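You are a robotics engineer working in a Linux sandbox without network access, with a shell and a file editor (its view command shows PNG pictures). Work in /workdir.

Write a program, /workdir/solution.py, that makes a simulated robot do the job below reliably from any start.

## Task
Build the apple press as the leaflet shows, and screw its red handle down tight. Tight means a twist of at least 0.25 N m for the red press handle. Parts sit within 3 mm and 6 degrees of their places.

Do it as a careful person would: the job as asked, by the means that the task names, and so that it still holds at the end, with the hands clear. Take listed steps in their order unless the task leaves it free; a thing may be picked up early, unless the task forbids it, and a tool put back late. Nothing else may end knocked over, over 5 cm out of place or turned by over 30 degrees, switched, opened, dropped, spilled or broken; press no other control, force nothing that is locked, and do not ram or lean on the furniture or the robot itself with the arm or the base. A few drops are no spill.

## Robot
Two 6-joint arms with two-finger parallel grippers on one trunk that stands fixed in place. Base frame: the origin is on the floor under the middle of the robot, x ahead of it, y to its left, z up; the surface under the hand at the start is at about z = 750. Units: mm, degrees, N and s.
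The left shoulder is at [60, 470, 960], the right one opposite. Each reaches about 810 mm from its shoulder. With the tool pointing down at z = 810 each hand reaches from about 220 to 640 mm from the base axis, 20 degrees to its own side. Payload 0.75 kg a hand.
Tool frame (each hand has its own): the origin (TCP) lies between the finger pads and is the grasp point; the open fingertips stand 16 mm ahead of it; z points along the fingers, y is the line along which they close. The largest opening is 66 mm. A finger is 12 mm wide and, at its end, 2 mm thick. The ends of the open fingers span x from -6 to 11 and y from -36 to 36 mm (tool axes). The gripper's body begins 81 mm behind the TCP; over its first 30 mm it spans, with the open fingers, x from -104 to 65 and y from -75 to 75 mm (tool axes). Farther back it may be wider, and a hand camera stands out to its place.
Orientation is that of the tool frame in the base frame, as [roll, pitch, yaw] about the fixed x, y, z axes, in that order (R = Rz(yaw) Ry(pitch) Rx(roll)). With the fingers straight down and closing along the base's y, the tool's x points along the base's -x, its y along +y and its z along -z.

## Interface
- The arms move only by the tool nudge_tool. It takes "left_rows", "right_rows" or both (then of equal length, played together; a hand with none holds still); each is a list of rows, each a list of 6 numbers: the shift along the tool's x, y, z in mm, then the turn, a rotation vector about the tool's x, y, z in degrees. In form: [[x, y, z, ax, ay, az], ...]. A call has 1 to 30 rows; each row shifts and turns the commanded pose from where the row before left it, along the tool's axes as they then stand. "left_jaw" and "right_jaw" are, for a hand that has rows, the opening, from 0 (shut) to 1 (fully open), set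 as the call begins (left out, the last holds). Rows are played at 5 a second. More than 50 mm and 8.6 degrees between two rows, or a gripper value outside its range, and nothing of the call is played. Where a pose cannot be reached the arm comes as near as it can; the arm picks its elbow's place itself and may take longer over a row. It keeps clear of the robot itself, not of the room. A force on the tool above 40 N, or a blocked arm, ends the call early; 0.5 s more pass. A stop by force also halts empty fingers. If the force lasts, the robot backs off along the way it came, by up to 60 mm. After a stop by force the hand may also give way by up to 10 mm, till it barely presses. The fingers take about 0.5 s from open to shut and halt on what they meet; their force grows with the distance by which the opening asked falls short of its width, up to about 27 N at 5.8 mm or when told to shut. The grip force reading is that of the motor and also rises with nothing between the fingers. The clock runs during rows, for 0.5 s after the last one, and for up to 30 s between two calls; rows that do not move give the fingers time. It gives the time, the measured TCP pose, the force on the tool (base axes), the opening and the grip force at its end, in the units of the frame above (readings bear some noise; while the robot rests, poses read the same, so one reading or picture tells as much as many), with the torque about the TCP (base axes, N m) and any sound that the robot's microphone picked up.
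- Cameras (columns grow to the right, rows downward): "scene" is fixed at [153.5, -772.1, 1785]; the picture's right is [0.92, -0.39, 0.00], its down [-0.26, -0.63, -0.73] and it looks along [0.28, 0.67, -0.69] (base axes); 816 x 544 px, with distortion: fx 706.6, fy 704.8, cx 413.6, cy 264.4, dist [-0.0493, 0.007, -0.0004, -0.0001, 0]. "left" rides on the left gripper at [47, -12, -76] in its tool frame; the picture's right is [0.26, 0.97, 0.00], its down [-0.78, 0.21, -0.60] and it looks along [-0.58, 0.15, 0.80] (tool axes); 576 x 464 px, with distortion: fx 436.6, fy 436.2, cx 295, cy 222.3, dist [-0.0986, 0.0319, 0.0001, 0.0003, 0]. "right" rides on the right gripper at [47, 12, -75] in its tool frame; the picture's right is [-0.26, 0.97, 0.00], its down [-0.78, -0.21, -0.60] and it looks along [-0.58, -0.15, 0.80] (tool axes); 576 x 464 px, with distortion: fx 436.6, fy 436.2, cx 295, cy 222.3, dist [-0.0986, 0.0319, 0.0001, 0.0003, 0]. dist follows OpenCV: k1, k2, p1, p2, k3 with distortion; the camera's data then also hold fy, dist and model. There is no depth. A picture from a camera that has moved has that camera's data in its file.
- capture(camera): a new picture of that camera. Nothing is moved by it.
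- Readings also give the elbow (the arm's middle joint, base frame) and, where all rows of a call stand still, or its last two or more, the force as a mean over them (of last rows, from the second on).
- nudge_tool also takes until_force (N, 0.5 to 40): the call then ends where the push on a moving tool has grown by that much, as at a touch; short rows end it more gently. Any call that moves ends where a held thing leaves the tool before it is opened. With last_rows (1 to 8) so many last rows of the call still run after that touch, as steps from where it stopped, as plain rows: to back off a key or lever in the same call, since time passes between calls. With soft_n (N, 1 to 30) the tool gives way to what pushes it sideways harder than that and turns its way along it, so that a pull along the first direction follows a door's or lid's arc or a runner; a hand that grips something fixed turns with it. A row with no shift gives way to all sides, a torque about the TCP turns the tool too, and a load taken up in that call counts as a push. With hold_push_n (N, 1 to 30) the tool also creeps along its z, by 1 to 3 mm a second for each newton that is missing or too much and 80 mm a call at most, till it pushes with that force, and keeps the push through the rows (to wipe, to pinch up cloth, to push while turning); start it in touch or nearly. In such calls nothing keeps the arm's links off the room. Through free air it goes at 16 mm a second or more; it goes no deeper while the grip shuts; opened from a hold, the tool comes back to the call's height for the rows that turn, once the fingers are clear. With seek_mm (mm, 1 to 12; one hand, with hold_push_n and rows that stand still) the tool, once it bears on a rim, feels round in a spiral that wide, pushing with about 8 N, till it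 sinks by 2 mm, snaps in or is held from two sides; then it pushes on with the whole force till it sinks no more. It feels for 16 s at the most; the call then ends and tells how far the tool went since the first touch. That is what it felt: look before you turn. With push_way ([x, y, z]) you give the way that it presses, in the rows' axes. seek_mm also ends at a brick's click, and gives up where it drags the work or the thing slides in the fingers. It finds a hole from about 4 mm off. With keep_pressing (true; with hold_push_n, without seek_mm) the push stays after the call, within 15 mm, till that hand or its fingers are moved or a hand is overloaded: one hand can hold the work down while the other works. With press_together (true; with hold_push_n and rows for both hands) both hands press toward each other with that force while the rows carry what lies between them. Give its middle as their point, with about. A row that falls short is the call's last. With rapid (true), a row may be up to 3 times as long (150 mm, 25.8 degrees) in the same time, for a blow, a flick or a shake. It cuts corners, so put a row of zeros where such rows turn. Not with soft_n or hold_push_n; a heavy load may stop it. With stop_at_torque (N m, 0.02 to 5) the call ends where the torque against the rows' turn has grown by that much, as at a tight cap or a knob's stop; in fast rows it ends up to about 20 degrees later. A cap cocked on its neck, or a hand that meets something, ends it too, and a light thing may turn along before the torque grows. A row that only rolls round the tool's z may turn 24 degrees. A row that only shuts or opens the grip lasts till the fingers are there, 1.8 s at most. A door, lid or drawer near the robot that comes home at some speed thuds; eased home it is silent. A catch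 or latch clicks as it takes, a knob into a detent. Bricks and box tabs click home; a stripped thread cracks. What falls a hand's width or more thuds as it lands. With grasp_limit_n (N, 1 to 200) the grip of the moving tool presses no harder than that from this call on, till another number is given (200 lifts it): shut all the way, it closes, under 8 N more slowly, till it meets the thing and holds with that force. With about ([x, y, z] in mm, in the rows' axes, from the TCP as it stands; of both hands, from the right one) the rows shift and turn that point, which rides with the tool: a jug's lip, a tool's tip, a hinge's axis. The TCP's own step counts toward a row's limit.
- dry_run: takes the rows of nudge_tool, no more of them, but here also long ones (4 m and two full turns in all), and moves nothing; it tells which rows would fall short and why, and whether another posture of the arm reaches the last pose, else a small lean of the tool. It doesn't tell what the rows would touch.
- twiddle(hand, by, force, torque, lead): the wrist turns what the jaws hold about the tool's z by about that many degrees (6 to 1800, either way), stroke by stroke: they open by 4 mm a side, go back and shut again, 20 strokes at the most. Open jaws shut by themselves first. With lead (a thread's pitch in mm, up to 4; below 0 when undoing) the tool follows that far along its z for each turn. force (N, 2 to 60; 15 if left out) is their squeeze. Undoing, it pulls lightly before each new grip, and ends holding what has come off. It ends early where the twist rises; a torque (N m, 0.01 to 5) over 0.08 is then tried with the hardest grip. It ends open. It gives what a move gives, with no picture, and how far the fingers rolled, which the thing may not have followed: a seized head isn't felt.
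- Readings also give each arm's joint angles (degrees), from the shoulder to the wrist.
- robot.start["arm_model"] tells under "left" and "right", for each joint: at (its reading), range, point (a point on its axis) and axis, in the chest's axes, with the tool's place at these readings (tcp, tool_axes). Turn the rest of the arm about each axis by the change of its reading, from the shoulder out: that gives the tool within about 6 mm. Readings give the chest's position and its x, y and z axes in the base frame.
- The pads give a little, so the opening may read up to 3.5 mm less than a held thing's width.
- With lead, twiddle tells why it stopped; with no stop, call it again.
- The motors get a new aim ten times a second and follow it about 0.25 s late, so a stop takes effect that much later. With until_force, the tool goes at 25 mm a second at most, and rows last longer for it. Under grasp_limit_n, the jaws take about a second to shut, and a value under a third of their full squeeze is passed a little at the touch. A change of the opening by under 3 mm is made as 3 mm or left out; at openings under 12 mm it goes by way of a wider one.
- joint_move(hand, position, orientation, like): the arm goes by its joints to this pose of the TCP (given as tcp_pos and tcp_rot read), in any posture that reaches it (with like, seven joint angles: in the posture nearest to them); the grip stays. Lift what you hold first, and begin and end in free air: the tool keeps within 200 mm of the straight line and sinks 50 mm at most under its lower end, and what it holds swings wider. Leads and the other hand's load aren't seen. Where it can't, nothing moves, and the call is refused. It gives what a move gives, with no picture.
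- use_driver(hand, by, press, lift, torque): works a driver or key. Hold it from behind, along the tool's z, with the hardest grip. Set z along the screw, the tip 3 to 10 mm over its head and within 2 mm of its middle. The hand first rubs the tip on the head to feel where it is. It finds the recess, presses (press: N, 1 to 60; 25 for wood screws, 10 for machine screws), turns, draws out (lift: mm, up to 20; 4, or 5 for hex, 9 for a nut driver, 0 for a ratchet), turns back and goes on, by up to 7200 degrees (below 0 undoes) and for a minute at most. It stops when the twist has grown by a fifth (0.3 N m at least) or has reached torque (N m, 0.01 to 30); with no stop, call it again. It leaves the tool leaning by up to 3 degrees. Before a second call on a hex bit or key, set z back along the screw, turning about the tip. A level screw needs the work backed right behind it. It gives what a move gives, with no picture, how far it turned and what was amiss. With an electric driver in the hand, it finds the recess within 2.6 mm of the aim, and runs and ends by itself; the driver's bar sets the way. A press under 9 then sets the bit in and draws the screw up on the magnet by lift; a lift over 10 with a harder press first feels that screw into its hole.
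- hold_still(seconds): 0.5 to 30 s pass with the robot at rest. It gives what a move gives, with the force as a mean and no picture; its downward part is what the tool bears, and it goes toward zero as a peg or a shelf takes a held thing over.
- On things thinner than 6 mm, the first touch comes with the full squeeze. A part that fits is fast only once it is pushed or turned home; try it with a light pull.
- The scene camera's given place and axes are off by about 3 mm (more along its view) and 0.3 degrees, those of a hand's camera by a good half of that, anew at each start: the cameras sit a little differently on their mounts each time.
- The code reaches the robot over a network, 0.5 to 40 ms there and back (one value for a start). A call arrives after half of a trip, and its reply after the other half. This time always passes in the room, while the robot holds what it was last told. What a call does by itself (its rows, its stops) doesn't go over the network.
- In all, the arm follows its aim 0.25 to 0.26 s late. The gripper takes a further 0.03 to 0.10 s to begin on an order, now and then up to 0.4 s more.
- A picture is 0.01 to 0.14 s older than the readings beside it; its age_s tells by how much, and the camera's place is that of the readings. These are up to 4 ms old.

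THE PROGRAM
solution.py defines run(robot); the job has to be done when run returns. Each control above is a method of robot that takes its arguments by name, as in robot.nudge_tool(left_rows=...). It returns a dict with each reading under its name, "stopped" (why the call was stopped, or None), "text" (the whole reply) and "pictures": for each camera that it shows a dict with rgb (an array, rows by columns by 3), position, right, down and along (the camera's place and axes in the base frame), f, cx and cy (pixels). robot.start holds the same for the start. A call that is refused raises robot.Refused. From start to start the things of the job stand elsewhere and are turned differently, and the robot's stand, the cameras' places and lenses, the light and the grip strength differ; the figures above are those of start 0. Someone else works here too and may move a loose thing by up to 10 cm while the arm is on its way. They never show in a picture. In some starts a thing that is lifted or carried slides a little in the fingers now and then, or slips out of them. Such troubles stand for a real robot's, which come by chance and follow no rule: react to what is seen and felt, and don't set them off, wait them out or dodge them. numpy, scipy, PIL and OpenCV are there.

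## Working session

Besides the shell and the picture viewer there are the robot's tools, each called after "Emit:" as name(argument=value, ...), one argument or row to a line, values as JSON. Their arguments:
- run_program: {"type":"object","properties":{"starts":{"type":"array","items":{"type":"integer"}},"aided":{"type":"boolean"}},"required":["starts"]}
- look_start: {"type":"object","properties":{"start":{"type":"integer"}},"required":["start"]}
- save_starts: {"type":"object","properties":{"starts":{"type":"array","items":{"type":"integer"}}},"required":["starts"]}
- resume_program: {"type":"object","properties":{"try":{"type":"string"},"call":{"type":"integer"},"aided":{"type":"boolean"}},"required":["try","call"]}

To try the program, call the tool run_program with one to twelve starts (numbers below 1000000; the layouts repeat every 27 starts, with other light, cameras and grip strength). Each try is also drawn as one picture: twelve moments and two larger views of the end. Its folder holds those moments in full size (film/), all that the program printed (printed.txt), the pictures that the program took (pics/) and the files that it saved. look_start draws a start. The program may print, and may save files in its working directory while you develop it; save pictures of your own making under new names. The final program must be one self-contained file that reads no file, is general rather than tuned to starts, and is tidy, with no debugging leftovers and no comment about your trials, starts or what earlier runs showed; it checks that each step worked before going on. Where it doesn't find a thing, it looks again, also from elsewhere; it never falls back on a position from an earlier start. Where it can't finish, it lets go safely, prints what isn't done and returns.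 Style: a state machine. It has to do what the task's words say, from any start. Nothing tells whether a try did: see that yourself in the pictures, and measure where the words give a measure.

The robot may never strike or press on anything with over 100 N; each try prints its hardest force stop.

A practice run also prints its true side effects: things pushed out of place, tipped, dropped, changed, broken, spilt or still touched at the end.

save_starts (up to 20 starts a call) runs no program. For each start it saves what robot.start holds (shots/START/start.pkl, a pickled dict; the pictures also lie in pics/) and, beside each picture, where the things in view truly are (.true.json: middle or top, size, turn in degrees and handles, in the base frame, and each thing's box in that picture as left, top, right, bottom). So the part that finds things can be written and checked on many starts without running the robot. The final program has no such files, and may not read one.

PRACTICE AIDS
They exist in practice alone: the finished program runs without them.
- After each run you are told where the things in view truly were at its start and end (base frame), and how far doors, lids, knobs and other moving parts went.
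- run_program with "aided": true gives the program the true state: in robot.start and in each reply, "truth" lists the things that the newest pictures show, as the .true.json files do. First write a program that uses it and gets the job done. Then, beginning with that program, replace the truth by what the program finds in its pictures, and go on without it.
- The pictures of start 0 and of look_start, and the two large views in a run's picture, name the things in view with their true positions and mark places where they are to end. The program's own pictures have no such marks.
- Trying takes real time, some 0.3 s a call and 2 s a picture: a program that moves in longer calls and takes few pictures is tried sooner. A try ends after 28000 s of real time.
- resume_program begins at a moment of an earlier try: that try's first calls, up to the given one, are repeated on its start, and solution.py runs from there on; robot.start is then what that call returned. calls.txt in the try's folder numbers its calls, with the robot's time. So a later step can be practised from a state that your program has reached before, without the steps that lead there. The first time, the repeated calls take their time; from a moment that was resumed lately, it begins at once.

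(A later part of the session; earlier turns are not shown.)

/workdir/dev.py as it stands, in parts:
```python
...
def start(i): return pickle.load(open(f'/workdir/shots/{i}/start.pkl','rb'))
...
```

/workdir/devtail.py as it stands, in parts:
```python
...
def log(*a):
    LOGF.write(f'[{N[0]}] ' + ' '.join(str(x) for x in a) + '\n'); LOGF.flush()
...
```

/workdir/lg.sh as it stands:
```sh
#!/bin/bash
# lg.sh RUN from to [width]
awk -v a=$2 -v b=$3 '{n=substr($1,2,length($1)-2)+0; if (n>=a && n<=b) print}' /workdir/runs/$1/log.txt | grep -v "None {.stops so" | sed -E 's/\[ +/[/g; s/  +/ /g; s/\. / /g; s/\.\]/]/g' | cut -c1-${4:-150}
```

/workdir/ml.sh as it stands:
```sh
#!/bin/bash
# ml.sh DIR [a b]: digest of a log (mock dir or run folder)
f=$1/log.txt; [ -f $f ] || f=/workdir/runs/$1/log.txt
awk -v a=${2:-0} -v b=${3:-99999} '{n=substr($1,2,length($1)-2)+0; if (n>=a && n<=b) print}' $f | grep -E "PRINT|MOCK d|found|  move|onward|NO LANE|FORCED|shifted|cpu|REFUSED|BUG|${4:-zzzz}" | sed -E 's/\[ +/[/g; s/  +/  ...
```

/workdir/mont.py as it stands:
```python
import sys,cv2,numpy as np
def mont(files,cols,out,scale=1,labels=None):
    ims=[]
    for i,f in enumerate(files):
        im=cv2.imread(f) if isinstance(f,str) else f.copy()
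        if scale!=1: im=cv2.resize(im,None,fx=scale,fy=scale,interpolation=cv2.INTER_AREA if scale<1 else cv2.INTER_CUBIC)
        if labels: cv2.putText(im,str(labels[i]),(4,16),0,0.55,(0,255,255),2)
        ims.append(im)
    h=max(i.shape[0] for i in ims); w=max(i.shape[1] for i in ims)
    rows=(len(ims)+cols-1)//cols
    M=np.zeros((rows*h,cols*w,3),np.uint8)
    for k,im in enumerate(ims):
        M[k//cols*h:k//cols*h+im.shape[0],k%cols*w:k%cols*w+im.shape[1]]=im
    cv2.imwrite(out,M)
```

Emit:
run_program(
  starts=[79,80,81,82,83,84,85,86,87,88,89,90],
)

```text
start 79: the program ran to its end; ended at 2009 s after 1303 calls; force stops 0; side effects: none; picture: runs/025_start79/film.png
truly, at the start (base frame, mm): steel juice pan middle [581.0, 358.0, 772.0], turned 150.0 degrees; black slotted floor middle [325.0, 526.0, 777.0], turned -33.0 degrees; beech stave middle [313.0, -22.0, 807.0], turned 0.0 degrees; beech stave middle [313.0, -67.0, 807.0], turned 0.0 degrees; beech stave middle [313.0, -112.0, 807.0], turned 0.0 degrees; beech stave middle [313.0, -157.0, 807.0], turned 0.0 degrees; beech stave middle [313.0, -202.0, 807.0], turned 0.0 degrees; beech stave middle [313.0, -247.0, 807.0], turned 0.0 degrees; beech stave middle [368.0, -22.0, 807.0], turned 0.0 degrees; beech stave middle [368.0, -67.0, 807.0], turned 0.0 degrees; beech stave middle [368.0, -112.0, 807.0], turned 0.0 degrees; beech stave middle [368.0, -157.0, 807.0], turned 0.0 degrees; beech stave middle [368.0, -202.0, 807.0], turned 0.0 degrees; beech stave middle [368.0, -247.0, 807.0], turned 0.0 degrees; steel hoop middle [502.0, -74.0, 771.0], turned 180.0 degrees; green press piston middle [488.0, -304.0, 801.0], turned -167.0 degrees
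truly, at the end (base frame, mm): steel juice pan middle [469.0, 131.0, 802.0], turned -92.0 degrees; black slotted floor middle [484.0, 130.0, 811.0], turned -1.0 degrees; beech stave middle [482.0, 78.0, 841.0], turned 89.0 degrees; beech stave middle [528.0, 103.0, 841.0], turned -31.0 degrees; beech stave middle [529.0, 155.0, 841.0], turned 29.0 degrees; beech stave middle [510.0, 174.0, 841.0], turned 59.0 degrees; beech stave middle [439.0, 156.0, 841.0], turned -31.0 degrees; beech stave middle [485.0, 182.0, 841.0], turned 89.0 degrees; beech stave middle [535.0, 129.0, 841.0], turned -1.0 degrees; beech stave middle [509.0, 85.0, 841.0], turned 119.0 degrees; beech stave middle [457.0, 85.0, 841.0], turned 59.0 degrees; beech stave middle [432.0, 131.0, 841.0], turned -1.0 degrees; beech stave middle [459.0, 175.0, 841.0], turned -61.0 degrees; beech stave middle [438.0, 105.0, 841.0], turned 29.0 degrees; steel hoop middle [484.0, 131.0, 895.0], turned -132.0 degrees; green press piston middle [483.0, 130.0, 867.0], turned -63.0 degrees
seated 18 troubles 19 real 4100 cpu 262

start 80: the program ran to its end; ended at 2047 s after 1348 calls; force stops 0; side effects: none; picture: runs/025_start80/film.png
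truly, at the start (base frame, mm): steel juice pan middle [585.0, 352.0, 772.0], turned -81.0 degrees; black slotted floor middle [413.0, 533.0, 777.0], turned 176.0 degrees; beech stave middle [363.0, -23.0, 807.0], turned 0.0 degrees; beech stave middle [363.0, -68.0, 807.0], turned 0.0 degrees; beech stave middle [363.0, -113.0, 807.0], turned 0.0 degrees; beech stave middle [363.0, -158.0, 807.0], turned 0.0 degrees; beech stave middle [363.0, -203.0, 807.0], turned 0.0 degrees; beech stave middle [363.0, -248.0, 807.0], turned 0.0 degrees; beech stave middle [418.0, -23.0, 807.0], turned 0.0 degrees; beech stave middle [418.0, -68.0, 807.0], turned 0.0 degrees; beech stave middle [418.0, -113.0, 807.0], turned 0.0 degrees; beech stave middle [418.0, -158.0, 807.0], turned 0.0 degrees; beech stave middle [418.0, -203.0, 807.0], turned 0.0 degrees; beech stave middle [418.0, -248.0, 807.0], turned 0.0 degrees; steel hoop middle [521.0, -45.0, 771.0], turned 175.0 degrees; green press piston middle [490.0, -270.0, 803.0], turned 71.0 degrees
truly, at the end (base frame, mm): steel juice pan middle [520.0, 130.0, 802.0], turned -90.0 degrees; black slotted floor middle [533.0, 130.0, 811.0], turned 178.0 degrees; beech stave middle [577.0, 102.0, 841.0], turned -32.0 degrees; beech stave middle [557.0, 84.0, 841.0], turned -62.0 degrees; beech stave middle [585.0, 128.0, 841.0], turned -3.0 degrees; beech stave middle [487.0, 106.0, 841.0], turned 28.0 degrees; beech stave middle [536.0, 182.0, 841.0], turned 88.0 degrees; beech stave middle [531.0, 77.0, 841.0], turned 88.0 degrees; beech stave middle [580.0, 154.0, 841.0], turned 28.0 degrees; beech stave middle [505.0, 85.0, 841.0], turned 58.0 degrees; beech stave middle [490.0, 158.0, 841.0], turned -32.0 degrees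; beech stave middle [481.0, 132.0, 841.0], turned -3.0 degrees; beech stave middle [562.0, 174.0, 841.0], turned 58.0 degrees; steel hoop middle [534.0, 130.0, 895.0], turned -137.0 degrees; green press piston middle [533.0, 131.0, 867.0], turned 87.0 degrees; brass thrust washer middle [533.0, 130.0, 912.0], turned 17.0 degrees
seated 18 troubles 23 real 4277 cpu 235

start 81: the program ran to its end; ended at 1659 s after 1071 calls; force stops 0; side effects: none; picture: runs/025_start81/film.png
truly, at the start (base frame, mm): steel juice pan middle [638.0, 454.0, 772.0], turned 136.0 degrees; black slotted floor middle [373.0, 553.0, 777.0], turned 38.0 degrees; beech stave middle [363.0, 27.0, 807.0], turned 0.0 degrees; beech stave middle [363.0, -18.0, 807.0], turned 0.0 degrees; beech stave middle [363.0, -63.0, 807.0], turned 0.0 degrees; beech stave middle [363.0, -108.0, 807.0], turned 0.0 degrees; beech stave middle [363.0, -153.0, 807.0], turned 0.0 degrees; beech stave middle [363.0, -198.0, 807.0], turned 0.0 degrees; beech stave middle [418.0, 27.0, 807.0], turned 0.0 degrees; beech stave middle [418.0, -18.0, 807.0], turned 0.0 degrees; beech stave middle [418.0, -63.0, 807.0], turned 0.0 degrees; beech stave middle [418.0, -108.0, 807.0], turned 0.0 degrees; beech stave middle [418.0, -153.0, 807.0], turned 0.0 degrees; beech stave middle [418.0, -198.0, 807.0], turned 0.0 degrees; steel hoop middle [572.0, -34.0, 771.0], turned 60.0 degrees; green press piston middle [508.0, -188.0, 803.0], turned -165.0 degrees
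truly, at the end (base frame, mm): steel juice pan middle [520.0, 180.0, 802.0], turned -90.0 degrees; black slotted floor middle [534.0, 180.0, 811.0], turned 0.0 degrees; beech stave middle [578.0, 206.0, 841.0], turned 30.0 degrees; beech stave middle [578.0, 154.0, 841.0], turned -30.0 degrees; beech stave middle [585.0, 180.0, 841.0], turned 0.0 degrees; beech stave middle [508.0, 135.0, 841.0], turned 60.0 degrees; beech stave middle [507.0, 225.0, 841.0], turned -60.0 degrees; beech stave middle [559.0, 135.0, 841.0], turned 120.0 degrees; beech stave middle [533.0, 128.0, 841.0], turned 90.0 degrees; beech stave middle [559.0, 225.0, 841.0], turned 60.0 degrees; beech stave middle [489.0, 154.0, 841.0], turned 30.0 degrees; beech stave middle [482.0, 180.0, 841.0], turned 0.0 degrees; steel hoop middle [534.0, 180.0, 879.0], turned 54.0 degrees; green press piston middle [533.0, 181.0, 867.0], turned -114.0 degrees; brass thrust washer middle [533.0, 181.0, 912.0], turned 26.0 degrees; red press handle middle [533.0, 180.0, 932.0], turned -32.0 degrees
seated 18 troubles 6 real 3451 cpu 212

start 82: the program ran to its end; ended at 1524 s after 977 calls; force stops 0; side effects: none; picture: runs/025_start82/film.png
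truly, at the start (base frame, mm): steel juice pan middle [494.0, 430.0, 772.0], turned -90.0 degrees; black slotted floor middle [460.0, 602.0, 777.0], turned -177.0 degrees; beech stave middle [313.0, 78.0, 807.0], turned 0.0 degrees; beech stave middle [313.0, 33.0, 807.0], turned 0.0 degrees; beech stave middle [313.0, -12.0, 807.0], turned 0.0 degrees; beech stave middle [313.0, -57.0, 807.0], turned 0.0 degrees; beech stave middle [313.0, -102.0, 807.0], turned 0.0 degrees; beech stave middle [313.0, -147.0, 807.0], turned 0.0 degrees; beech stave middle [368.0, 78.0, 807.0], turned 0.0 degrees; beech stave middle [368.0, 33.0, 807.0], turned 0.0 degrees; beech stave middle [368.0, -12.0, 807.0], turned 0.0 degrees; beech stave middle [368.0, -57.0, 807.0], turned 0.0 degrees; beech stave middle [368.0, -102.0, 807.0], turned 0.0 degrees; beech stave middle [368.0, -147.0, 807.0], turned 0.0 degrees; steel hoop middle [509.0, 33.0, 771.0], turned -8.0 degrees; green press piston middle [473.0, -208.0, 800.0], turned 7.0 degrees
truly, at the end (base frame, mm): steel juice pan middle [469.0, 230.0, 802.0], turned -91.0 degrees; black slotted floor middle [483.0, 230.0, 811.0], turned 178.0 degrees; beech stave middle [510.0, 274.0, 841.0], turned 58.0 degrees; beech stave middle [481.0, 178.0, 841.0], turned 88.0 degrees; beech stave middle [456.0, 186.0, 841.0], turned 58.0 degrees; beech stave middle [438.0, 205.0, 841.0], turned 28.0 degrees; beech stave middle [431.0, 232.0, 841.0], turned -2.0 degrees; beech stave middle [527.0, 203.0, 841.0], turned -32.0 degrees; beech stave middle [507.0, 184.0, 841.0], turned -62.0 degrees; beech stave middle [529.0, 255.0, 841.0], turned 28.0 degrees; beech stave middle [485.0, 282.0, 841.0], turned 88.0 degrees; beech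 stave middle [458.0, 276.0, 841.0], turned -62.0 degrees; steel hoop middle [483.0, 231.0, 879.0], turned 28.0 degrees; green press piston middle [483.0, 229.0, 867.0], turned 75.0 degrees; brass thrust washer middle [484.0, 230.0, 912.0], turned 148.0 degrees; red press handle middle [483.0, 230.0, 932.0], turned -2.0 degrees
seated 18 troubles 5 real 3071 cpu 195

start 83: the program ran to its end; ended at 1631 s after 1022 calls; force stops 0; side effects: none; picture: runs/025_start83/film.png
truly, at the start (base frame, mm): steel juice pan middle [612.0, 458.0, 772.0], turned -109.0 degrees; black slotted floor middle [386.0, 516.0, 777.0], turned 156.0 degrees; beech stave middle [363.0, 27.0, 807.0], turned 0.0 degrees; beech stave middle [363.0, -18.0, 807.0], turned 0.0 degrees; beech stave middle [363.0, -63.0, 807.0], turned 0.0 degrees; beech stave middle [363.0, -108.0, 807.0], turned 0.0 degrees; beech stave middle [363.0, -153.0, 807.0], turned 0.0 degrees; beech stave middle [363.0, -198.0, 807.0], turned 0.0 degrees; beech stave middle [418.0, 27.0, 807.0], turned 0.0 degrees; beech stave middle [418.0, -18.0, 807.0], turned 0.0 degrees; beech stave middle [418.0, -63.0, 807.0], turned 0.0 degrees; beech stave middle [418.0, -108.0, 807.0], turned 0.0 degrees; beech stave middle [418.0, -153.0, 807.0], turned 0.0 degrees; beech stave middle [418.0, -198.0, 807.0], turned 0.0 degrees; steel hoop middle [510.0, -40.0, 771.0], turned 83.0 degrees; green press piston middle [550.0, -190.0, 803.0], turned -153.0 degrees
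truly, at the end (base frame, mm): steel juice pan middle [519.0, 180.0, 802.0], turned -89.0 degrees; black slotted floor middle [533.0, 180.0, 811.0], turned -180.0 degrees; beech stave middle [578.0, 207.0, 841.0], turned 30.0 degrees; beech stave middle [585.0, 181.0, 841.0], turned 0.0 degrees; beech stave middle [533.0, 128.0, 841.0], turned 90.0 degrees; beech stave middle [559.0, 226.0, 841.0], turned 60.0 degrees; beech stave middle [533.0, 232.0, 841.0], turned 90.0 degrees; beech stave middle [507.0, 225.0, 841.0], turned 121.0 degrees; beech stave middle [578.0, 155.0, 841.0], turned -30.0 degrees; beech stave middle [560.0, 135.0, 841.0], turned 120.0 degrees; beech stave middle [508.0, 135.0, 841.0], turned 61.0 degrees; beech stave middle [489.0, 154.0, 841.0], turned 31.0 degrees; beech stave middle [488.0, 206.0, 841.0], turned -30.0 degrees; beech stave middle [482.0, 180.0, 841.0], turned 0.0 degrees; steel hoop middle [534.0, 181.0, 879.0], turned 94.0 degrees; green press piston middle [533.0, 180.0, 867.0], turned 150.0 degrees
seated 18 troubles 2 real 3287 cpu 197

start 84: the program ran to its end; ended at 1805 s after 1200 calls; force stops 0; side effects: none; picture: runs/025_start84/film.png
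truly, at the start (base frame, mm): steel juice pan middle [494.0, 280.0, 772.0], turned -90.0 degrees; black slotted floor middle [419.0, 486.0, 777.0], turned 158.0 degrees; beech stave middle [313.0, -73.0, 807.0], turned 0.0 degrees; beech stave middle [313.0, -118.0, 807.0], turned 0.0 degrees; beech stave middle [313.0, -163.0, 807.0], turned 0.0 degrees; beech stave middle [313.0, -208.0, 807.0], turned 0.0 degrees; beech stave middle [313.0, -253.0, 807.0], turned 0.0 degrees; beech stave middle [313.0, -298.0, 807.0], turned 0.0 degrees; beech stave middle [368.0, -73.0, 807.0], turned 0.0 degrees; beech stave middle [368.0, -118.0, 807.0], turned 0.0 degrees; beech stave middle [368.0, -163.0, 807.0], turned 0.0 degrees; beech stave middle [368.0, -208.0, 807.0], turned 0.0 degrees; beech stave middle [368.0, -253.0, 807.0], turned 0.0 degrees; beech stave middle [368.0, -298.0, 807.0], turned 0.0 degrees; steel hoop middle [518.0, -100.0, 771.0], turned -90.0 degrees; green press piston middle [462.0, -327.0, 803.0], turned 8.0 degrees
truly, at the end (base frame, mm): steel juice pan middle [469.0, 80.0, 802.0], turned -90.0 degrees; black slotted floor middle [483.0, 80.0, 811.0], turned -179.0 degrees; beech stave middle [528.0, 55.0, 841.0], turned -29.0 degrees; beech stave middle [535.0, 80.0, 841.0], turned 1.0 degrees; beech stave middle [528.0, 107.0, 841.0], turned 31.0 degrees; beech stave middle [438.0, 106.0, 841.0], turned 151.0 degrees; beech stave middle [431.0, 79.0, 841.0], turned 1.0 degrees; beech stave middle [439.0, 54.0, 841.0], turned 31.0 degrees; beech stave middle [510.0, 36.0, 841.0], turned -59.0 degrees; beech stave middle [484.0, 28.0, 841.0], turned 91.0 degrees; beech stave middle [458.0, 35.0, 841.0], turned 61.0 degrees;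 beech stave middle [456.0, 125.0, 841.0], turned -59.0 degrees; beech stave middle [483.0, 132.0, 841.0], turned 91.0 degrees; beech stave middle [508.0, 125.0, 841.0], turned 61.0 degrees; steel hoop middle [482.0, 81.0, 879.0], turned -54.0 degrees; green press piston middle [483.0, 81.0, 867.0], turned 57.0 degrees
seated 18 troubles 4 real 3779 cpu 223

start 85: the program ran to its end; ended at 1604 s after 1023 calls; force stops 0; side effects: none; picture: runs/025_start85/film.png
truly, at the start (base frame, mm): steel juice pan middle [570.0, 438.0, 772.0], turned -16.0 degrees; black slotted floor middle [408.0, 658.0, 776.0], turned -158.0 degrees; beech stave middle [363.0, 77.0, 807.0], turned 0.0 degrees; beech stave middle [363.0, 32.0, 807.0], turned 0.0 degrees; beech stave middle [363.0, -13.0, 807.0], turned 0.0 degrees; beech stave middle [363.0, -58.0, 807.0], turned 0.0 degrees; beech stave middle [363.0, -103.0, 807.0], turned 0.0 degrees; beech stave middle [363.0, -148.0, 807.0], turned 0.0 degrees; beech stave middle [418.0, 77.0, 807.0], turned 0.0 degrees; beech stave middle [418.0, 32.0, 807.0], turned 0.0 degrees; beech stave middle [418.0, -13.0, 807.0], turned 0.0 degrees; beech stave middle [418.0, -58.0, 807.0], turned 0.0 degrees; beech stave middle [418.0, -103.0, 807.0], turned 0.0 degrees; beech stave middle [418.0, -148.0, 807.0], turned 0.0 degrees; steel hoop middle [542.0, -10.0, 771.0], turned -54.0 degrees; green press piston middle [513.0, -182.0, 803.0], turned -159.0 degrees
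truly, at the end (base frame, mm): steel juice pan middle [519.0, 230.0, 802.0], turned -90.0 degrees; black slotted floor middle [533.0, 230.0, 811.0], turned 90.0 degrees; beech stave middle [559.0, 185.0, 841.0], turned -60.0 degrees; beech stave middle [559.0, 275.0, 841.0], turned 60.0 degrees; beech stave middle [533.0, 178.0, 841.0], turned 90.0 degrees; beech stave middle [497.0, 91.0, 766.0], turned -5.0 degrees; beech stave middle [533.0, 282.0, 841.0], turned 90.0 degrees; beech stave middle [488.0, 256.0, 841.0], turned -30.0 degrees; beech stave middle [578.0, 204.0, 841.0], turned -30.0 degrees; beech stave middle [585.0, 230.0, 841.0], turned 0.0 degrees; beech stave middle [578.0, 256.0, 841.0], turned 30.0 degrees; beech stave middle [481.0, 230.0, 841.0], turned 0.0 degrees; beech stave middle [507.0, 275.0, 841.0], turned 120.0 degrees; beech stave middle [488.0, 204.0, 841.0], turned 30.0 degrees; steel hoop middle [534.0, 230.0, 879.0], turned -37.0 degrees; green press piston middle [533.0, 229.0, 867.0], turned -55.0 degrees
seated 18 troubles 16 real 3349 cpu 257

start 86: the program ran to its end; ended at 1550 s after 994 calls; force stops 0; side effects: none; picture: runs/025_start86/film.png
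truly, at the start (base frame, mm): steel juice pan middle [610.0, 395.0, 772.0], turned 13.0 degrees; black slotted floor middle [392.0, 437.0, 777.0], turned 28.0 degrees; beech stave middle [363.0, 28.0, 807.0], turned 0.0 degrees; beech stave middle [363.0, -17.0, 807.0], turned 0.0 degrees; beech stave middle [363.0, -62.0, 807.0], turned 0.0 degrees; beech stave middle [363.0, -107.0, 807.0], turned 0.0 degrees; beech stave middle [363.0, -152.0, 807.0], turned 0.0 degrees; beech stave middle [363.0, -197.0, 807.0], turned 0.0 degrees; beech stave middle [418.0, 28.0, 807.0], turned 0.0 degrees; beech stave middle [418.0, -17.0, 807.0], turned 0.0 degrees; beech stave middle [418.0, -62.0, 807.0], turned 0.0 degrees; beech stave middle [418.0, -107.0, 807.0], turned 0.0 degrees; beech stave middle [418.0, -152.0, 807.0], turned 0.0 degrees; beech stave middle [418.0, -197.0, 807.0], turned 0.0 degrees; steel hoop middle [568.0, 0.0, 771.0], turned -90.0 degrees; green press piston middle [613.0, -158.0, 803.0], turned 77.0 degrees
truly, at the end (base frame, mm): steel juice pan middle [520.0, 180.0, 802.0], turned -90.0 degrees; black slotted floor middle [533.0, 181.0, 811.0], turned -1.0 degrees; beech stave middle [579.0, 205.0, 841.0], turned 29.0 degrees; beech stave middle [578.0, 154.0, 841.0], turned -31.0 degrees; beech stave middle [532.0, 128.0, 841.0], turned 89.0 degrees; beech stave middle [560.0, 225.0, 841.0], turned 59.0 degrees; beech stave middle [534.0, 232.0, 841.0], turned 89.0 degrees; beech stave middle [508.0, 226.0, 841.0], turned 119.0 degrees; beech stave middle [585.0, 179.0, 841.0], turned -1.0 degrees; beech stave middle [558.0, 135.0, 841.0], turned 119.0 degrees; beech stave middle [507.0, 136.0, 841.0], turned 59.0 degrees; beech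 stave middle [488.0, 155.0, 841.0], turned 29.0 degrees; beech stave middle [489.0, 207.0, 841.0], turned -31.0 degrees; beech stave middle [481.0, 181.0, 841.0], turned -1.0 degrees; steel hoop middle [533.0, 181.0, 879.0], turned -99.0 degrees; green press piston middle [533.0, 180.0, 867.0], turned 149.0 degrees
seated 18 troubles 5 real 3188 cpu 170

start 87: the program ran to its end; ended at 1770 s after 1182 calls; force stops 0; side effects: none; picture: runs/025_start87/film.png
truly, at the start (base frame, mm): steel juice pan middle [544.0, 380.0, 772.0], turned -90.0 degrees; black slotted floor middle [410.0, 578.0, 777.0], turned -38.0 degrees; beech stave middle [363.0, 28.0, 807.0], turned 0.0 degrees; beech stave middle [363.0, -17.0, 807.0], turned 0.0 degrees; beech stave middle [363.0, -62.0, 807.0], turned 0.0 degrees; beech stave middle [363.0, -107.0, 807.0], turned 0.0 degrees; beech stave middle [363.0, -152.0, 807.0], turned 0.0 degrees; beech stave middle [363.0, -197.0, 807.0], turned 0.0 degrees; beech stave middle [418.0, 28.0, 807.0], turned 0.0 degrees; beech stave middle [418.0, -17.0, 807.0], turned 0.0 degrees; beech stave middle [418.0, -62.0, 807.0], turned 0.0 degrees; beech stave middle [418.0, -107.0, 807.0], turned 0.0 degrees; beech stave middle [418.0, -152.0, 807.0], turned 0.0 degrees; beech stave middle [418.0, -197.0, 807.0], turned 0.0 degrees; steel hoop middle [568.0, 0.0, 771.0], turned -90.0 degrees; green press piston middle [513.0, -153.0, 803.0], turned 81.0 degrees
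truly, at the end (base frame, mm): steel juice pan middle [520.0, 180.0, 802.0], turned -91.0 degrees; black slotted floor middle [534.0, 180.0, 811.0], turned -93.0 degrees; beech stave middle [536.0, 232.0, 841.0], turned -93.0 degrees; beech stave middle [586.0, 178.0, 841.0], turned -2.0 degrees; beech stave middle [506.0, 136.0, 841.0], turned 57.0 degrees; beech stave middle [482.0, 183.0, 841.0], turned -3.0 degrees; beech stave middle [510.0, 226.0, 841.0], turned 117.0 degrees; beech stave middle [529.0, 127.0, 841.0], turned 87.0 degrees; beech stave middle [578.0, 152.0, 841.0], turned -32.0 degrees; beech stave middle [580.0, 205.0, 841.0], turned 28.0 degrees; beech stave middle [488.0, 156.0, 841.0], turned 27.0 degrees; beech stave middle [489.0, 212.0, 841.0], turned 147.0 degrees; beech stave middle [562.0, 224.0, 841.0], turned 58.0 degrees; steel hoop middle [562.0, 59.0, 798.0], turned -85.0 degrees; green press piston middle [534.0, 181.0, 867.0], turned 103.0 degrees; brass thrust washer middle [533.0, 181.0, 912.0], turned 99.0 degrees
seated 18 troubles 31 real 3601 cpu 331

start 88: the program ran to its end; ended at 1731 s after 1152 calls; force stops 0; side effects: none; picture: runs/025_start88/film.png
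truly, at the start (base frame, mm): steel juice pan middle [594.0, 430.0, 772.0], turned -90.0 degrees; black slotted floor middle [517.0, 644.0, 777.0], turned -48.0 degrees; beech stave middle [413.0, 78.0, 807.0], turned 0.0 degrees; beech stave middle [413.0, 33.0, 807.0], turned 0.0 degrees; beech stave middle [413.0, -12.0, 807.0], turned 0.0 degrees; beech stave middle [413.0, -57.0, 807.0], turned 0.0 degrees; beech stave middle [413.0, -102.0, 807.0], turned 0.0 degrees; beech stave middle [413.0, -147.0, 807.0], turned 0.0 degrees; beech stave middle [468.0, 78.0, 807.0], turned 0.0 degrees; beech stave middle [468.0, 33.0, 807.0], turned 0.0 degrees; beech stave middle [468.0, -12.0, 807.0], turned 0.0 degrees; beech stave middle [468.0, -57.0, 807.0], turned 0.0 degrees; beech stave middle [468.0, -102.0, 807.0], turned 0.0 degrees; beech stave middle [468.0, -147.0, 807.0], turned 0.0 degrees; steel hoop middle [618.0, 50.0, 771.0], turned -90.0 degrees; green press piston middle [546.0, -125.0, 803.0], turned 88.0 degrees
truly, at the end (base frame, mm): steel juice pan middle [569.0, 230.0, 802.0], turned -91.0 degrees; black slotted floor middle [583.0, 230.0, 811.0], turned -90.0 degrees; beech stave middle [609.0, 275.0, 841.0], turned 60.0 degrees; beech stave middle [627.0, 204.0, 841.0], turned -30.0 degrees; beech stave middle [583.0, 178.0, 841.0], turned 90.0 degrees; beech stave middle [538.0, 256.0, 841.0], turned 150.0 degrees; beech stave middle [557.0, 185.0, 841.0], turned 60.0 degrees; beech stave middle [557.0, 275.0, 841.0], turned 120.0 degrees; beech stave middle [635.0, 230.0, 841.0], turned 0.0 degrees; beech stave middle [608.0, 185.0, 841.0], turned 119.0 degrees; beech stave middle [628.0, 256.0, 841.0], turned 30.0 degrees; beech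 stave middle [582.0, 282.0, 841.0], turned 90.0 degrees; beech stave middle [531.0, 231.0, 841.0], turned 0.0 degrees; beech stave middle [538.0, 204.0, 841.0], turned 30.0 degrees; steel hoop middle [583.0, 231.0, 879.0], turned -79.0 degrees; green press piston middle [583.0, 230.0, 867.0], turned 105.0 degrees
seated 18 troubles 5 real 3568 cpu 211

start 89: the program ran to its end; ended at 8506 s after 5836 calls; force stops 0; side effects: none; picture: runs/025_start89/film.png
truly, at the start (base frame, mm): steel juice pan middle [601.0, 418.0, 772.0], turned -158.0 degrees; black slotted floor middle [378.0, 489.0, 777.0], turned 160.0 degrees; beech stave middle [363.0, 28.0, 807.0], turned 0.0 degrees; beech stave middle [363.0, -17.0, 807.0], turned 0.0 degrees; beech stave middle [363.0, -62.0, 807.0], turned 0.0 degrees; beech stave middle [363.0, -107.0, 807.0], turned 0.0 degrees; beech stave middle [363.0, -152.0, 807.0], turned 0.0 degrees; beech stave middle [363.0, -197.0, 807.0], turned 0.0 degrees; beech stave middle [418.0, 28.0, 807.0], turned 0.0 degrees; beech stave middle [418.0, -17.0, 807.0], turned 0.0 degrees; beech stave middle [418.0, -62.0, 807.0], turned 0.0 degrees; beech stave middle [418.0, -107.0, 807.0], turned 0.0 degrees; beech stave middle [418.0, -152.0, 807.0], turned 0.0 degrees; beech stave middle [418.0, -197.0, 807.0], turned 0.0 degrees; steel hoop middle [568.0, 0.0, 771.0], turned -90.0 degrees; green press piston middle [560.0, -263.0, 799.0], turned 180.0 degrees
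truly, at the end (base frame, mm): steel juice pan middle [520.0, 179.0, 802.0], turned -90.0 degrees; black slotted floor middle [477.0, 287.0, 806.0], turned 106.0 degrees; beech stave middle [363.0, 29.0, 807.0], turned 0.0 degrees; beech stave middle [362.0, -18.0, 807.0], turned 0.0 degrees; beech stave middle [362.0, -63.0, 807.0], turned 0.0 degrees; beech stave middle [368.0, -110.0, 784.0], turned 4.0 degrees; beech stave middle [363.0, -153.0, 807.0], turned 0.0 degrees; beech stave middle [363.0, -198.0, 807.0], turned 0.0 degrees; beech stave middle [418.0, 28.0, 807.0], turned 0.0 degrees; beech stave middle [418.0, -18.0, 807.0], turned 0.0 degrees; beech stave middle [418.0, -62.0, 807.0], turned 1.0 degrees; beech stave middle [418.0, -108.0, 807.0], turned 0.0 degrees; beech stave middle [418.0, -153.0, 807.0], turned 0.0 degrees; beech stave middle [418.0, -197.0, 807.0], turned 0.0 degrees; steel hoop middle [568.0, 0.0, 771.0], turned -90.0 degrees; green press piston middle [560.0, -264.0, 799.0], turned 179.0 degrees
seated 12 troubles 31 real 13077 cpu 1773

start 90: the program ran to its end; ended at 1537 s after 1004 calls; force stops 0; side effects: none; picture: runs/025_start90/film.png
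truly, at the start (base frame, mm): steel juice pan middle [643.0, 398.0, 772.0], turned 105.0 degrees; black slotted floor middle [352.0, 544.0, 777.0], turned 98.0 degrees; beech stave middle [363.0, 27.0, 807.0], turned 0.0 degrees; beech stave middle [363.0, -18.0, 807.0], turned 0.0 degrees; beech stave middle [363.0, -63.0, 807.0], turned 0.0 degrees; beech stave middle [363.0, -108.0, 807.0], turned 0.0 degrees; beech stave middle [363.0, -153.0, 807.0], turned 0.0 degrees; beech stave middle [363.0, -198.0, 807.0], turned 0.0 degrees; beech stave middle [418.0, 27.0, 807.0], turned 0.0 degrees; beech stave middle [418.0, -18.0, 807.0], turned 0.0 degrees; beech stave middle [418.0, -63.0, 807.0], turned 0.0 degrees; beech stave middle [418.0, -108.0, 807.0], turned 0.0 degrees; beech stave middle [418.0, -153.0, 807.0], turned 0.0 degrees; beech stave middle [418.0, -198.0, 807.0], turned 0.0 degrees; steel hoop middle [568.0, 0.0, 771.0], turned -90.0 degrees; green press piston middle [504.0, -136.0, 803.0], turned -58.0 degrees
truly, at the end (base frame, mm): steel juice pan middle [519.0, 179.0, 802.0], turned -88.0 degrees; black slotted floor middle [533.0, 180.0, 811.0], turned 90.0 degrees; beech stave middle [578.0, 205.0, 841.0], turned 29.0 degrees; beech stave middle [532.0, 128.0, 841.0], turned 90.0 degrees; beech stave middle [585.0, 180.0, 841.0], turned 0.0 degrees; beech stave middle [559.0, 225.0, 841.0], turned 60.0 degrees; beech stave middle [533.0, 232.0, 841.0], turned 90.0 degrees; beech stave middle [508.0, 225.0, 841.0], turned 119.0 degrees; beech stave middle [578.0, 154.0, 841.0], turned -30.0 degrees; beech stave middle [558.0, 135.0, 841.0], turned 120.0 degrees; beech stave middle [506.0, 135.0, 841.0], turned 59.0 degrees;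 beech stave middle [488.0, 155.0, 841.0], turned 30.0 degrees; beech stave middle [488.0, 207.0, 841.0], turned -30.0 degrees; beech stave middle [481.0, 181.0, 841.0], turned 0.0 degrees; steel hoop middle [533.0, 179.0, 879.0], turned -55.0 degrees; green press piston middle [533.0, 180.0, 867.0], turned -92.0 degrees
BUG s[k:k + 2], **{s.side + '_jaw': min(1, (s.opening + 12) / WIDEST)}); raise Trouble('forced drop')
    ~~~~~~^^^^^^^^^^^^^^^^^^^^^^^^^^^^^^^^^^^^^^^^^^^^^^^^^^^^^^^^^^^^^^^^^^^^^^^^^
  File "solution.py", line 1039, in play
    aims, orders = np.array([self.order, *orders]), []
                   ~~~~~~~~^^^^^^^^^^^^^^^^^^^^^^^
ValueError: setting an array element with a sequence. The requested array has an inhomogeneous shape after 1 dimensions. The detected shape was (3,) + inhomogeneous part.

seated 18 troubles 5 real 3103 cpu 175
```

```bash
cd /workdir && for s in 79 80 81 82 83 84; do echo "== $s"; grep -E "PRINT|FORCED" runs/025_start$s/log.txt | sed -E 's/\[ +/[/g; s/  +/ /g; s/\. / /g; s/\.\]/]/g; s/PRINT //' | grep -v "forced drop" | cut -c1-100 | awk '{k=$0; sub(/^\[[0-9]+\] /,"",k); gsub(/[0-9]+/,"N",k); if (k==p) c++; else {if (c) print "   (x" c+1 ")"; print; c=0}; p=k} END {if (c) print "   (x" c+1 ")"}'; done
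```

```text
== 79
[437] lower: the stave is held up 15 mm over its place
[526] FORCED DROP stave [351 -78 802]
[668] FORCED DROP hoop [487 67 958]
[720] lower: the hoop is held up 18 mm over its place
   (x7)
[869] check: the hoop is not in its place
[897] lower: the hoop is held up 19 mm over its place
   (x3)
[943] check: the hoop is not in its place
[973] lower: the hoop is held up 17 mm over its place
   (x3)
[1018] check: the hoop is not in its place
[1018] SKIP hoop
[1299] The press is built and its handle is tight.
== 80
[429] FORCED DROP stave [382 -251 803]
[692] FORCED DROP hoop [531 69 954]
[740] lower: the hoop is held up 19 mm over its place
   (x7)
[887] check: the hoop is not in its place
[919] lower: the hoop is held up 18 mm over its place
   (x3)
[963] check: the hoop is not in its place
[997] lower: the hoop is held up 19 mm over its place
   (x3)
[1038] check: the hoop is not in its place
[1038] SKIP hoop
[1052] FORCED DROP piston [437 -88 806]
[1088] lower: the piston is held up 5 mm over its place
   (x3)
[1159] FORCED DROP handle [450 272 861]
[1346] The press is built and its handle is tight.
== 81
[571] lower: the stave is held up 11 mm over its place
   (x3)
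[701] FORCED DROP hoop [564 28 864]
[767] FORCED DROP piston [491 -170 803]
[879] FORCED DROP handle [372 230 823]
[1070] The press is built and its handle is tight.
== 82
[262] FORCED DROP stave [342 -5 820]
[597] grasp: the hoop has left the fingers
[617] FORCED DROP hoop [505 52 867]
[697] FORCED DROP piston [361 25 821]
[778] FORCED DROP handle [389 284 911]
[974] The press is built and its handle is tight.
== 83
[710] FORCED DROP piston [509 150 948]
[831] FORCED DROP handle [371 186 819]
[1022] The press is built and its handle is tight.
== 84
[593] FORCED DROP stave [373 -162 800]
   (x3)
[926] FORCED DROP piston [382 -97 802]
[1194] The press is built and its handle is tight.
```

```bash
cd /workdir && cat > pr.sh <<'E'
#!/bin/bash
# pr.sh BATCH start...: troubles only
b=$1; shift
for s in "$@"; do echo "== $s"; grep -E "PRINT|FORCED" /workdir/runs/${b}_start$s/log.txt | sed -E 's/\[ +/[/g; s/  +/ /g; s/\. / /g; s/\.\]/]/g; s/PRINT //' | grep -v "forced drop" | cut -c1-100 | awk '{k=$0; sub(/^\[[0-9]+\] /,"",k); gsub(/[0-9]+/,"N",k); if (k==p) c++; else {if (c) print "   (x" c+1 ")"; print; c=0}; p=k} END {if (c) print "   (x" c+1 ")"}'; done
E
chmod +x pr.sh; ./pr.sh 025 85 86 87 88 89 90
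```

```text
== 85
[284] FORCED DROP stave [381 50 820]
   (x3)
[650] FORCED DROP piston [463 -112 816]
[704] FORCED DROP washer [495 221 955]
[778] search: the washer is not found
[784] plan: no way to take the washer to its place
   (x9)
[821] plan: too many tries at the washer
[821] SKIP washer
[1014] The press is built and its handle is tight.
== 86
[246] lower: the stave is held up 15 mm over its place
   (x2)
[677] FORCED DROP piston [594 -150 789]
[755] FORCED DROP washer [417 175 884]
[774] grasp: the washer has left the fingers
[992] The press is built and its handle is tight.
== 87
[156] FORCED DROP stave [420 83 821]
[520] FORCED DROP stave [379 -142 802]
[602] FORCED DROP stave [444 177 888]
[626] reseat: the fingers missed the stave
[723] FORCED DROP hoop [556 58 913]
[738] plan: no way to take the hoop to its place
   (x10)
[776] plan: too many tries at the hoop
[777] SKIP hoop
[794] FORCED DROP piston [478 -124 818]
[815] carry: the left arm was stopped: stopped in row 6 (left hand): the arm was blocked; the comman
[879] FORCED DROP handle [497 144 949]
[953] search: the handle is not found
   (x3)
[1116] plan: no way to take the handle to its place
   (x7)
[1137] plan: too many tries at the handle
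[1137] SKIP handle
[1177] stroke: the handle is not seen on the spindle
== 88
[311] FORCED DROP stave [474 36 822]
[332] grasp: the fingers missed the stave
[421] FORCED DROP stave [532 266 909]
[780] FORCED DROP hoop [616 75 863]
[934] FORCED DROP handle [495 244 926]
[1138] The press is built and its handle is tight.
== 89
[52] approach: the pan is not where it was
[104] FORCED DROP floor [479 276 931]
[128] plan: no way to take the floor to its place
   (x10)
[156] plan: too many tries at the floor
[156] SKIP floor
[528] lower: the stave is held up 19 mm over its place
   (x2)
[685] plan: too many tries at the stave
[685] SKIP stave
[1221] plan: too many tries at the stave
[1221] SKIP stave
[1756] plan: too many tries at the stave
[1756] SKIP stave
[2307] plan: too many tries at the stave
[2307] SKIP stave
[2838] plan: too many tries at the stave
[2838] SKIP stave
[3321] plan: too many tries at the stave
[3321] SKIP stave
[3844] plan: too many tries at the stave
[3844] SKIP stave
[4148] lower: the stave is held up 22 mm over its place
[4173] approach: the stave is not where it was
[4233] lower: the stave is held up 18 mm over its place
   (x2)
[4290] plan: too many tries at the stave
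[4290] SKIP stave
[4824] plan: too many tries at the stave
[4824] SKIP stave
[5119] lower: the stave is held up 15 mm over its place
[5313] plan: too many tries at the stave
[5313] SKIP stave
[5810] plan: too many tries at the stave
== 90
[126] FORCED DROP floor [427 488 803]
[607] lower: the stave is held up 17 mm over its place
[745] FORCED DROP piston [484 -62 764]
[745] carry: setting an array element with a sequence The requested array has an inhomogeneous shape
[748] carry: the left arm was stopped: stopped in row 6 (left hand): the arm was blocked; the comman
[789] FORCED DROP washer [488 277 907]
[1003] The press is built and its handle is tight.
```

```bash
cd /workdir && ./ml.sh 025_start85 270 470 "placed|height" 105
```

```text
[273] placed [0 0 0 0 0 -0]
[273] move left stave at [365 33 761] w8 lean 0 merit 8.8 final True rest 0 to [561 276 795] [-55 43 64 -
[284] FORCED DROP stave [381 50 820]
[285] PRINT carry: forced drop
[291] found l stave n136 s0.61 [383.4 50.3 778.5] yaw -160.9 tilt 0.4
[294] found l stave n133 s0.91 [380.5 48.9 780.1] yaw 4.3 tilt 0.2
[299] == found seated 7 t 448.1
[299] move left stave at [381 49 779] w8 lean 0 merit 8.9 final True rest 0 to [560 276 795] [-53 41 64 0
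[320] height 26.8
[322] height 0.3
[327] placed [0 0 0 -0 -0 -0]
[327] move left stave at [365 -57 761] w8 lean 12 merit 7.5 final True rest 0 to [508 186 795] [-58 54 45
[342] FORCED DROP stave [488 150 885]
[343] PRINT carry: forced drop
[349] placed [0 -0 0 -0 -0 0]
[349] move left stave at [420 -57 761] w8 lean 22 merit 5.7 final True rest 0 to [534 283 795] [-51 55 44
[364] FORCED DROP stave [416 12 818]
[365] PRINT carry: forced drop
[371] found l stave n131 s0.82 [507.5 40.5 784.6] yaw -165.6 tilt 90.1
[374] == found seated 9 t 546.6
[374] move left stave at [507 41 785] w20 lean 58 merit 5.5 final True rest 0 to [482 231 795] [-58 54 60
[384] NO LANE
[384] NO LANE
[385] REFUSED joint_move it found no way there; nothing moved
[386] REFUSED joint_move it found no way there; nothing moved
[386] REFUSED joint_move it found no way there; nothing moved
[387] REFUSED joint_move it found no way there; nothing moved
[387] REFUSED joint_move it found no way there; nothing moved
[389] REFUSED joint_move it found no way there; nothing moved
[402] height 26.9
[405] height 0.4
[410] placed [-0 -0 0 0 0 -0]
[410] move left stave at [365 -102 761] w8 lean 22 merit 4.8 final True rest 0 to [534 283 795] [-58 57 4
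[435] height 24.1
[437] height -1.3
[442] placed [0 0 0 -0 -0 -0]
[442] move right stave at [420 -146 761] w8 lean 0 merit 4.8 final False rest 0 to [365 -12 761] [42 34 8
[453] REFUSED joint_move it found no way there; nothing moved
[464] height -1.4
[469] placed [-0 -0 0 -0 0 -0]
[469] move left stave at [364 -12 762] w8 lean 0 merit 7.4 final True rest 0 to [489 205 796] [-58 53 46 
```

View /workdir/runs/025_start85/film.png

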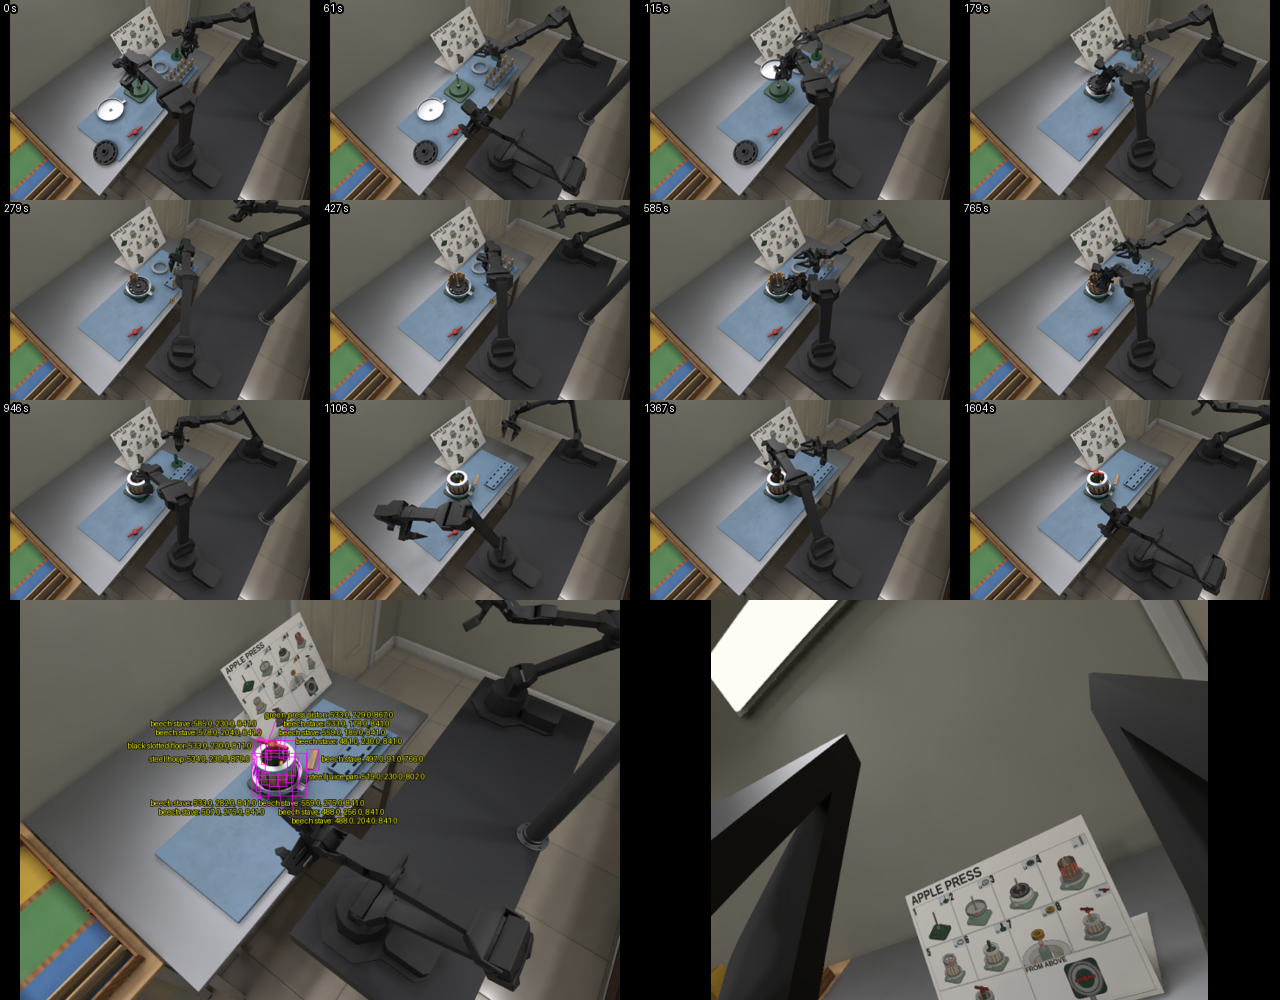

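```bash
cd /workdir && ./lg.sh 025_start85 342 349 | cut -c1-130; python3 show.py 025_start85 349 cols=1 scale=1.4
```

```text
[342] FORCED DROP stave [488 150 885]
[343] REPLY nudge_tool None {'heard': 'thud'}
[343] PRINT carry: forced drop
[343] == recover seated 8 t 508.6
[343] == persist seated 8 t 508.6
[344] jaws l 0.0 -> 0.0
[344] == release seated 8 t 509.8
[345] glide l miss [0.8 -0.6 0.4] [-0.2 -0.3 -0 ] F [1 0 -1] w0.0
[346] jaws l 13.0 -> 12.9
[347] glide l miss [0.7 0.3 -0.7] [0 -0 0] F [1 -1 -1] w12.9
[347] == check seated 8 t 514.1
[349] see r pan n303 s0.73 u5 d790 OK off [-0.2 -1.4 -0.6 0.5 -0.1 0.1] sd [1.1 1.5 3 0.3 0.2 0.3]
[349] see r floor n294 s0.82 u4 d787 OK off [-0.7 0.5 0.6 -0.1 -0.2 -0 ] sd [1.4 0.8 0.9 0.2 0.3 0.2]
[349] see r rack n286 s0.80 u3 d581 OK off [-0.7 -0.2 0.2 -0.2 -0 -0.2] sd [0.7 1.1 0.8 0.3 0.2 0.2]
[349] see r stand n159 s0.65 u15 d810 OK off [1.5 4.2 -1.1 -0.1 -0.2 0 ] sd [0.8 1.5 0.9 0.3 0.2 0.2]
[349] see r stave n100 s0.66 u14 d743 OK off [-0.9 -2.9 -1.8 2.3 -0.4 -0.3] sd [1.6 0.9 3.1 1.2 1.2 3.6]
[349] placed [0 -0 0 -0 -0 0]
[349] == choose seated 9 t 515.1
[349] == plan seated 9 t 515.1
[349] move left stave at [420 -57 761] w8 lean 22 merit 5.7 final True rest 0 to [534 283 795] [-51 55 44 -15 64 43] [-25 24 95 14
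[349] == approach seated 9 t 515.1
```

```bash
cd /workdir && for f in runs/02[0-5]_start*/log.txt runs/01*_start*/log.txt; do grep -H -E "held thing left" $f | sed -E 's/runs\///; s/\/log.txt//' | cut -c1-170; done; ./lg.sh 025_start82 592 598 | grep -v "see "; ./lg.sh 025_start86 768 775 | grep -v "see "
```

```text
023_start67:[456] REPLY joint_move stopped (right hand): the held thing left the tool; the commanded pose is now the measured one {'heard': 'thud'}
023_start67:[456] PRINT carry: the right arm was stopped: stopped (right hand): the held thing left the tool; the commanded pose is now the measured one
023_start70:[849] REPLY joint_move stopped (right hand): the held thing left the tool; the commanded pose is now the measured one {}
023_start70:[849] PRINT carry: the left arm was stopped: stopped (right hand): the held thing left the tool; the commanded pose is now the measured one
023_start72:[945] REPLY joint_move stopped (left hand): the held thing left the tool; the commanded pose is now the measured one {}
023_start72:[945] PRINT carry: the left arm was stopped: stopped (left hand): the held thing left the tool; the commanded pose is now the measured one
024_start26:[56] REPLY nudge_tool stopped in row 6 (left hand): the held thing left the tool; the commanded pose is now the measured one {}
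025_start82:[597] REPLY nudge_tool stopped in row 6 (left hand): the held thing left the tool; the commanded pose is now the measured one {}
025_start86:[774] REPLY nudge_tool stopped in row 7 (left hand): the held thing left the tool; the commanded pose is now the measured one {}
[592] jaws l 40.0 -> 40.0
[593] glide l miss [-0.2 0.8 0.6] [0.1 -0.1 -0.1] F [-4 4 0] w40.0
[594] glide l miss [-1.1 -1.1 -1.5] [-0.3 0.2 0.3] F [-5 5 0] w40.0
[595] glide l miss [0.2 0.4 -1.4] [0.2 0 0.1] F [-4 4 1] w40.0
[596] jaws l 0.0 -> 18.2
[597] REPLY nudge_tool stopped in row 6 (left hand): the held thing left the tool; the commanded pose is now the measured one {}
[597] glide l miss [1.4 -0.7 3 ] [-0.1 -0.4 -0.2] F [0 0 -3] w0.0
[597] PRINT grasp: the hoop has left the fingers
[597] == recover seated 14 t 863.4
[597] == persist seated 14 t 863.4
[598] swing l [-47 51 55 -5 62 -154] miss [0 -0 -0.1 0 -0 0 ] w0.0
[769] == grasp seated 16 t 1125.4
[770] jaws l 52.0 -> 51.5
[771] glide l miss [-0.5 -0.4 0.2] [0.1 0.1 -0.1] F [-3 2 1] w51.5
[772] glide l miss [-0.3 0.3 -0.7] [-0 0.1 -0.1] F [-2 2 2] w51.5
[773] jaws l 0.0 -> 30.4
[774] REPLY nudge_tool stopped in row 7 (left hand): the held thing left the tool; the commanded pose is now the measured one {}
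[774] glide l miss [1.1 -0.9 2.2] [-0.1 -0.3 -0.3] F [2 -1 -2] w0.0
[774] PRINT grasp: the washer has left the fingers
[774] == recover seated 16 t 1133.2
[774] == persist seated 16 t 1133.2
[775] swing l [-42 25 105 5 37 160] miss [-0 -0 -0 -0.2 -0 0.2] w0.0
```

```bash
cd /workdir && ./lg.sh 025_start90 738 752 | grep -v "see "; ./lg.sh 025_start87 806 818 | grep -v "see "
```

```text
[739] == grasp seated 15 t 1054.1
[740] jaws l 45.7 -> 46.0
[741] glide l miss [0.4 1.2 -0.6] [-0.3 0.3 0.1] F [-5 6 1] w46.0
[742] glide l miss [-0.7 -0.2 0.4] [-0.2 0.3 0.1] F [-5 7 0] w46.0
[743] jaws l 0.0 -> 25.5
[744] glide l miss [-2.5 3.5 -34.5] [2 1.6 0.3] F [9 -11 -9] w25.5
[744] == carry seated 15 t 1061.4
[744] follow l piston n15 from [500 -123 839] to [528 190 1029] zmax 1029 xmin 502
[745] REPLY nudge_tool stopped in row 5 (left hand): the arm was blocked; the commanded pose is now the measured one {}
[745] FORCED DROP piston [484 -62 764]
[745] BUG Traceback (most recent call last):
[745] PRINT carry: setting an array element with a sequence The requested array has an inhomogeneous shape after 1 dimensions The detected shape was (
[745] == recover seated 15 t 1064.6
[745] == persist seated 15 t 1064.6
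[746] swing l [-49 52 60 -19 27 -155] miss [-0 0 -0.1 0.1 -0 -0 ] w25.5
[747] jaws l 0.0 -> 25.5
[747] == redirect seated 15 t 1066.2
[747] onward final True rest 0 to [533 184 826]
[747] == carry seated 15 t 1066.2
[747] follow l piston n13 from [487 -65 839] to [534 191 1029] zmax 1029 xmin 474
[748] REPLY nudge_tool stopped in row 6 (left hand): the arm was blocked; the commanded pose is now the measured one {}
[748] PRINT carry: the left arm was stopped: stopped in row 6 (left hand): the arm was blocked; the commanded pose is now the measured one
[748] == recover seated 15 t 1069.2
[748] == persist seated 15 t 1069.2
[749] swing l [-46 48 64 -21 37 -147] miss [-0.3 -0 0 0.1 -0.1 -0.2] w24.7
[750] jaws l 0.0 -> 24.7
[750] == redirect seated 15 t 1070.8
[750] onward final True rest 0 to [533 184 826]
[750] == carry seated 15 t 1070.8
[750] follow l piston n12 from [480 -24 841] to [534 191 1029] zmax 1029 xmin 480
[751] == post seated 15 t 1075.1
[752] swing r [47 25 79 -75 -19 -126] miss [0.2 0.2 -0.1 -0.3 0 0.4] w65.8
[752] == align seated 15 t 1078.2
[806] swing l [-52 44 63 -11 31 -161] miss [0 -0.1 0.1 -0 0.1 0.4] w65.9
[807] swing l [-53 48 60 -11 31 -164] miss [0.1 0 0.1 -0 -0.3 0 ] w65.9
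[809] == grasp seated 15 t 1240.0
[810] jaws l 45.7 -> 46.0
[811] glide l miss [1.5 0.8 0.1] [-0.3 0.3 0.3] F [-4 6 0] w46.0
[812] glide l miss [0.8 0.5 -0.5] [0.2 0.1 0.4] F [-4 6 1] w46.0
[813] jaws l 0.0 -> 25.6
[814] glide l miss [0.3 0.6 -3.4] [0.3 0.1 -0.1] F [0 -1 -5] w25.6
[814] == carry seated 15 t 1247.6
[814] follow l piston n14 from [470 -110 873] to [525 182 1031] zmax 1031 xmin 474
[815] REPLY nudge_tool stopped in row 6 (left hand): the arm was blocked; the commanded pose is now the measured one {}
[815] PRINT carry: the left arm was stopped: stopped in row 6 (left hand): the arm was blocked; the commanded pose is now the measured one
[815] == recover seated 15 t 1250.7
[815] == persist seated 15 t 1250.7
[816] swing l [-48 47 66 -18 33 -152] miss [-0.4 0.1 -0.2 -0.1 -0.2 0 ] w24.9
[817] jaws l 0.0 -> 24.9
[817] == redirect seated 15 t 1252.4
[817] onward final True rest 0 to [530 178 827]
[817] == carry seated 15 t 1252.4
[817] follow l piston n12 from [470 -38 840] to [525 182 1031] zmax 1032 xmin 480
[818] == post seated 15 t 1257.3
```

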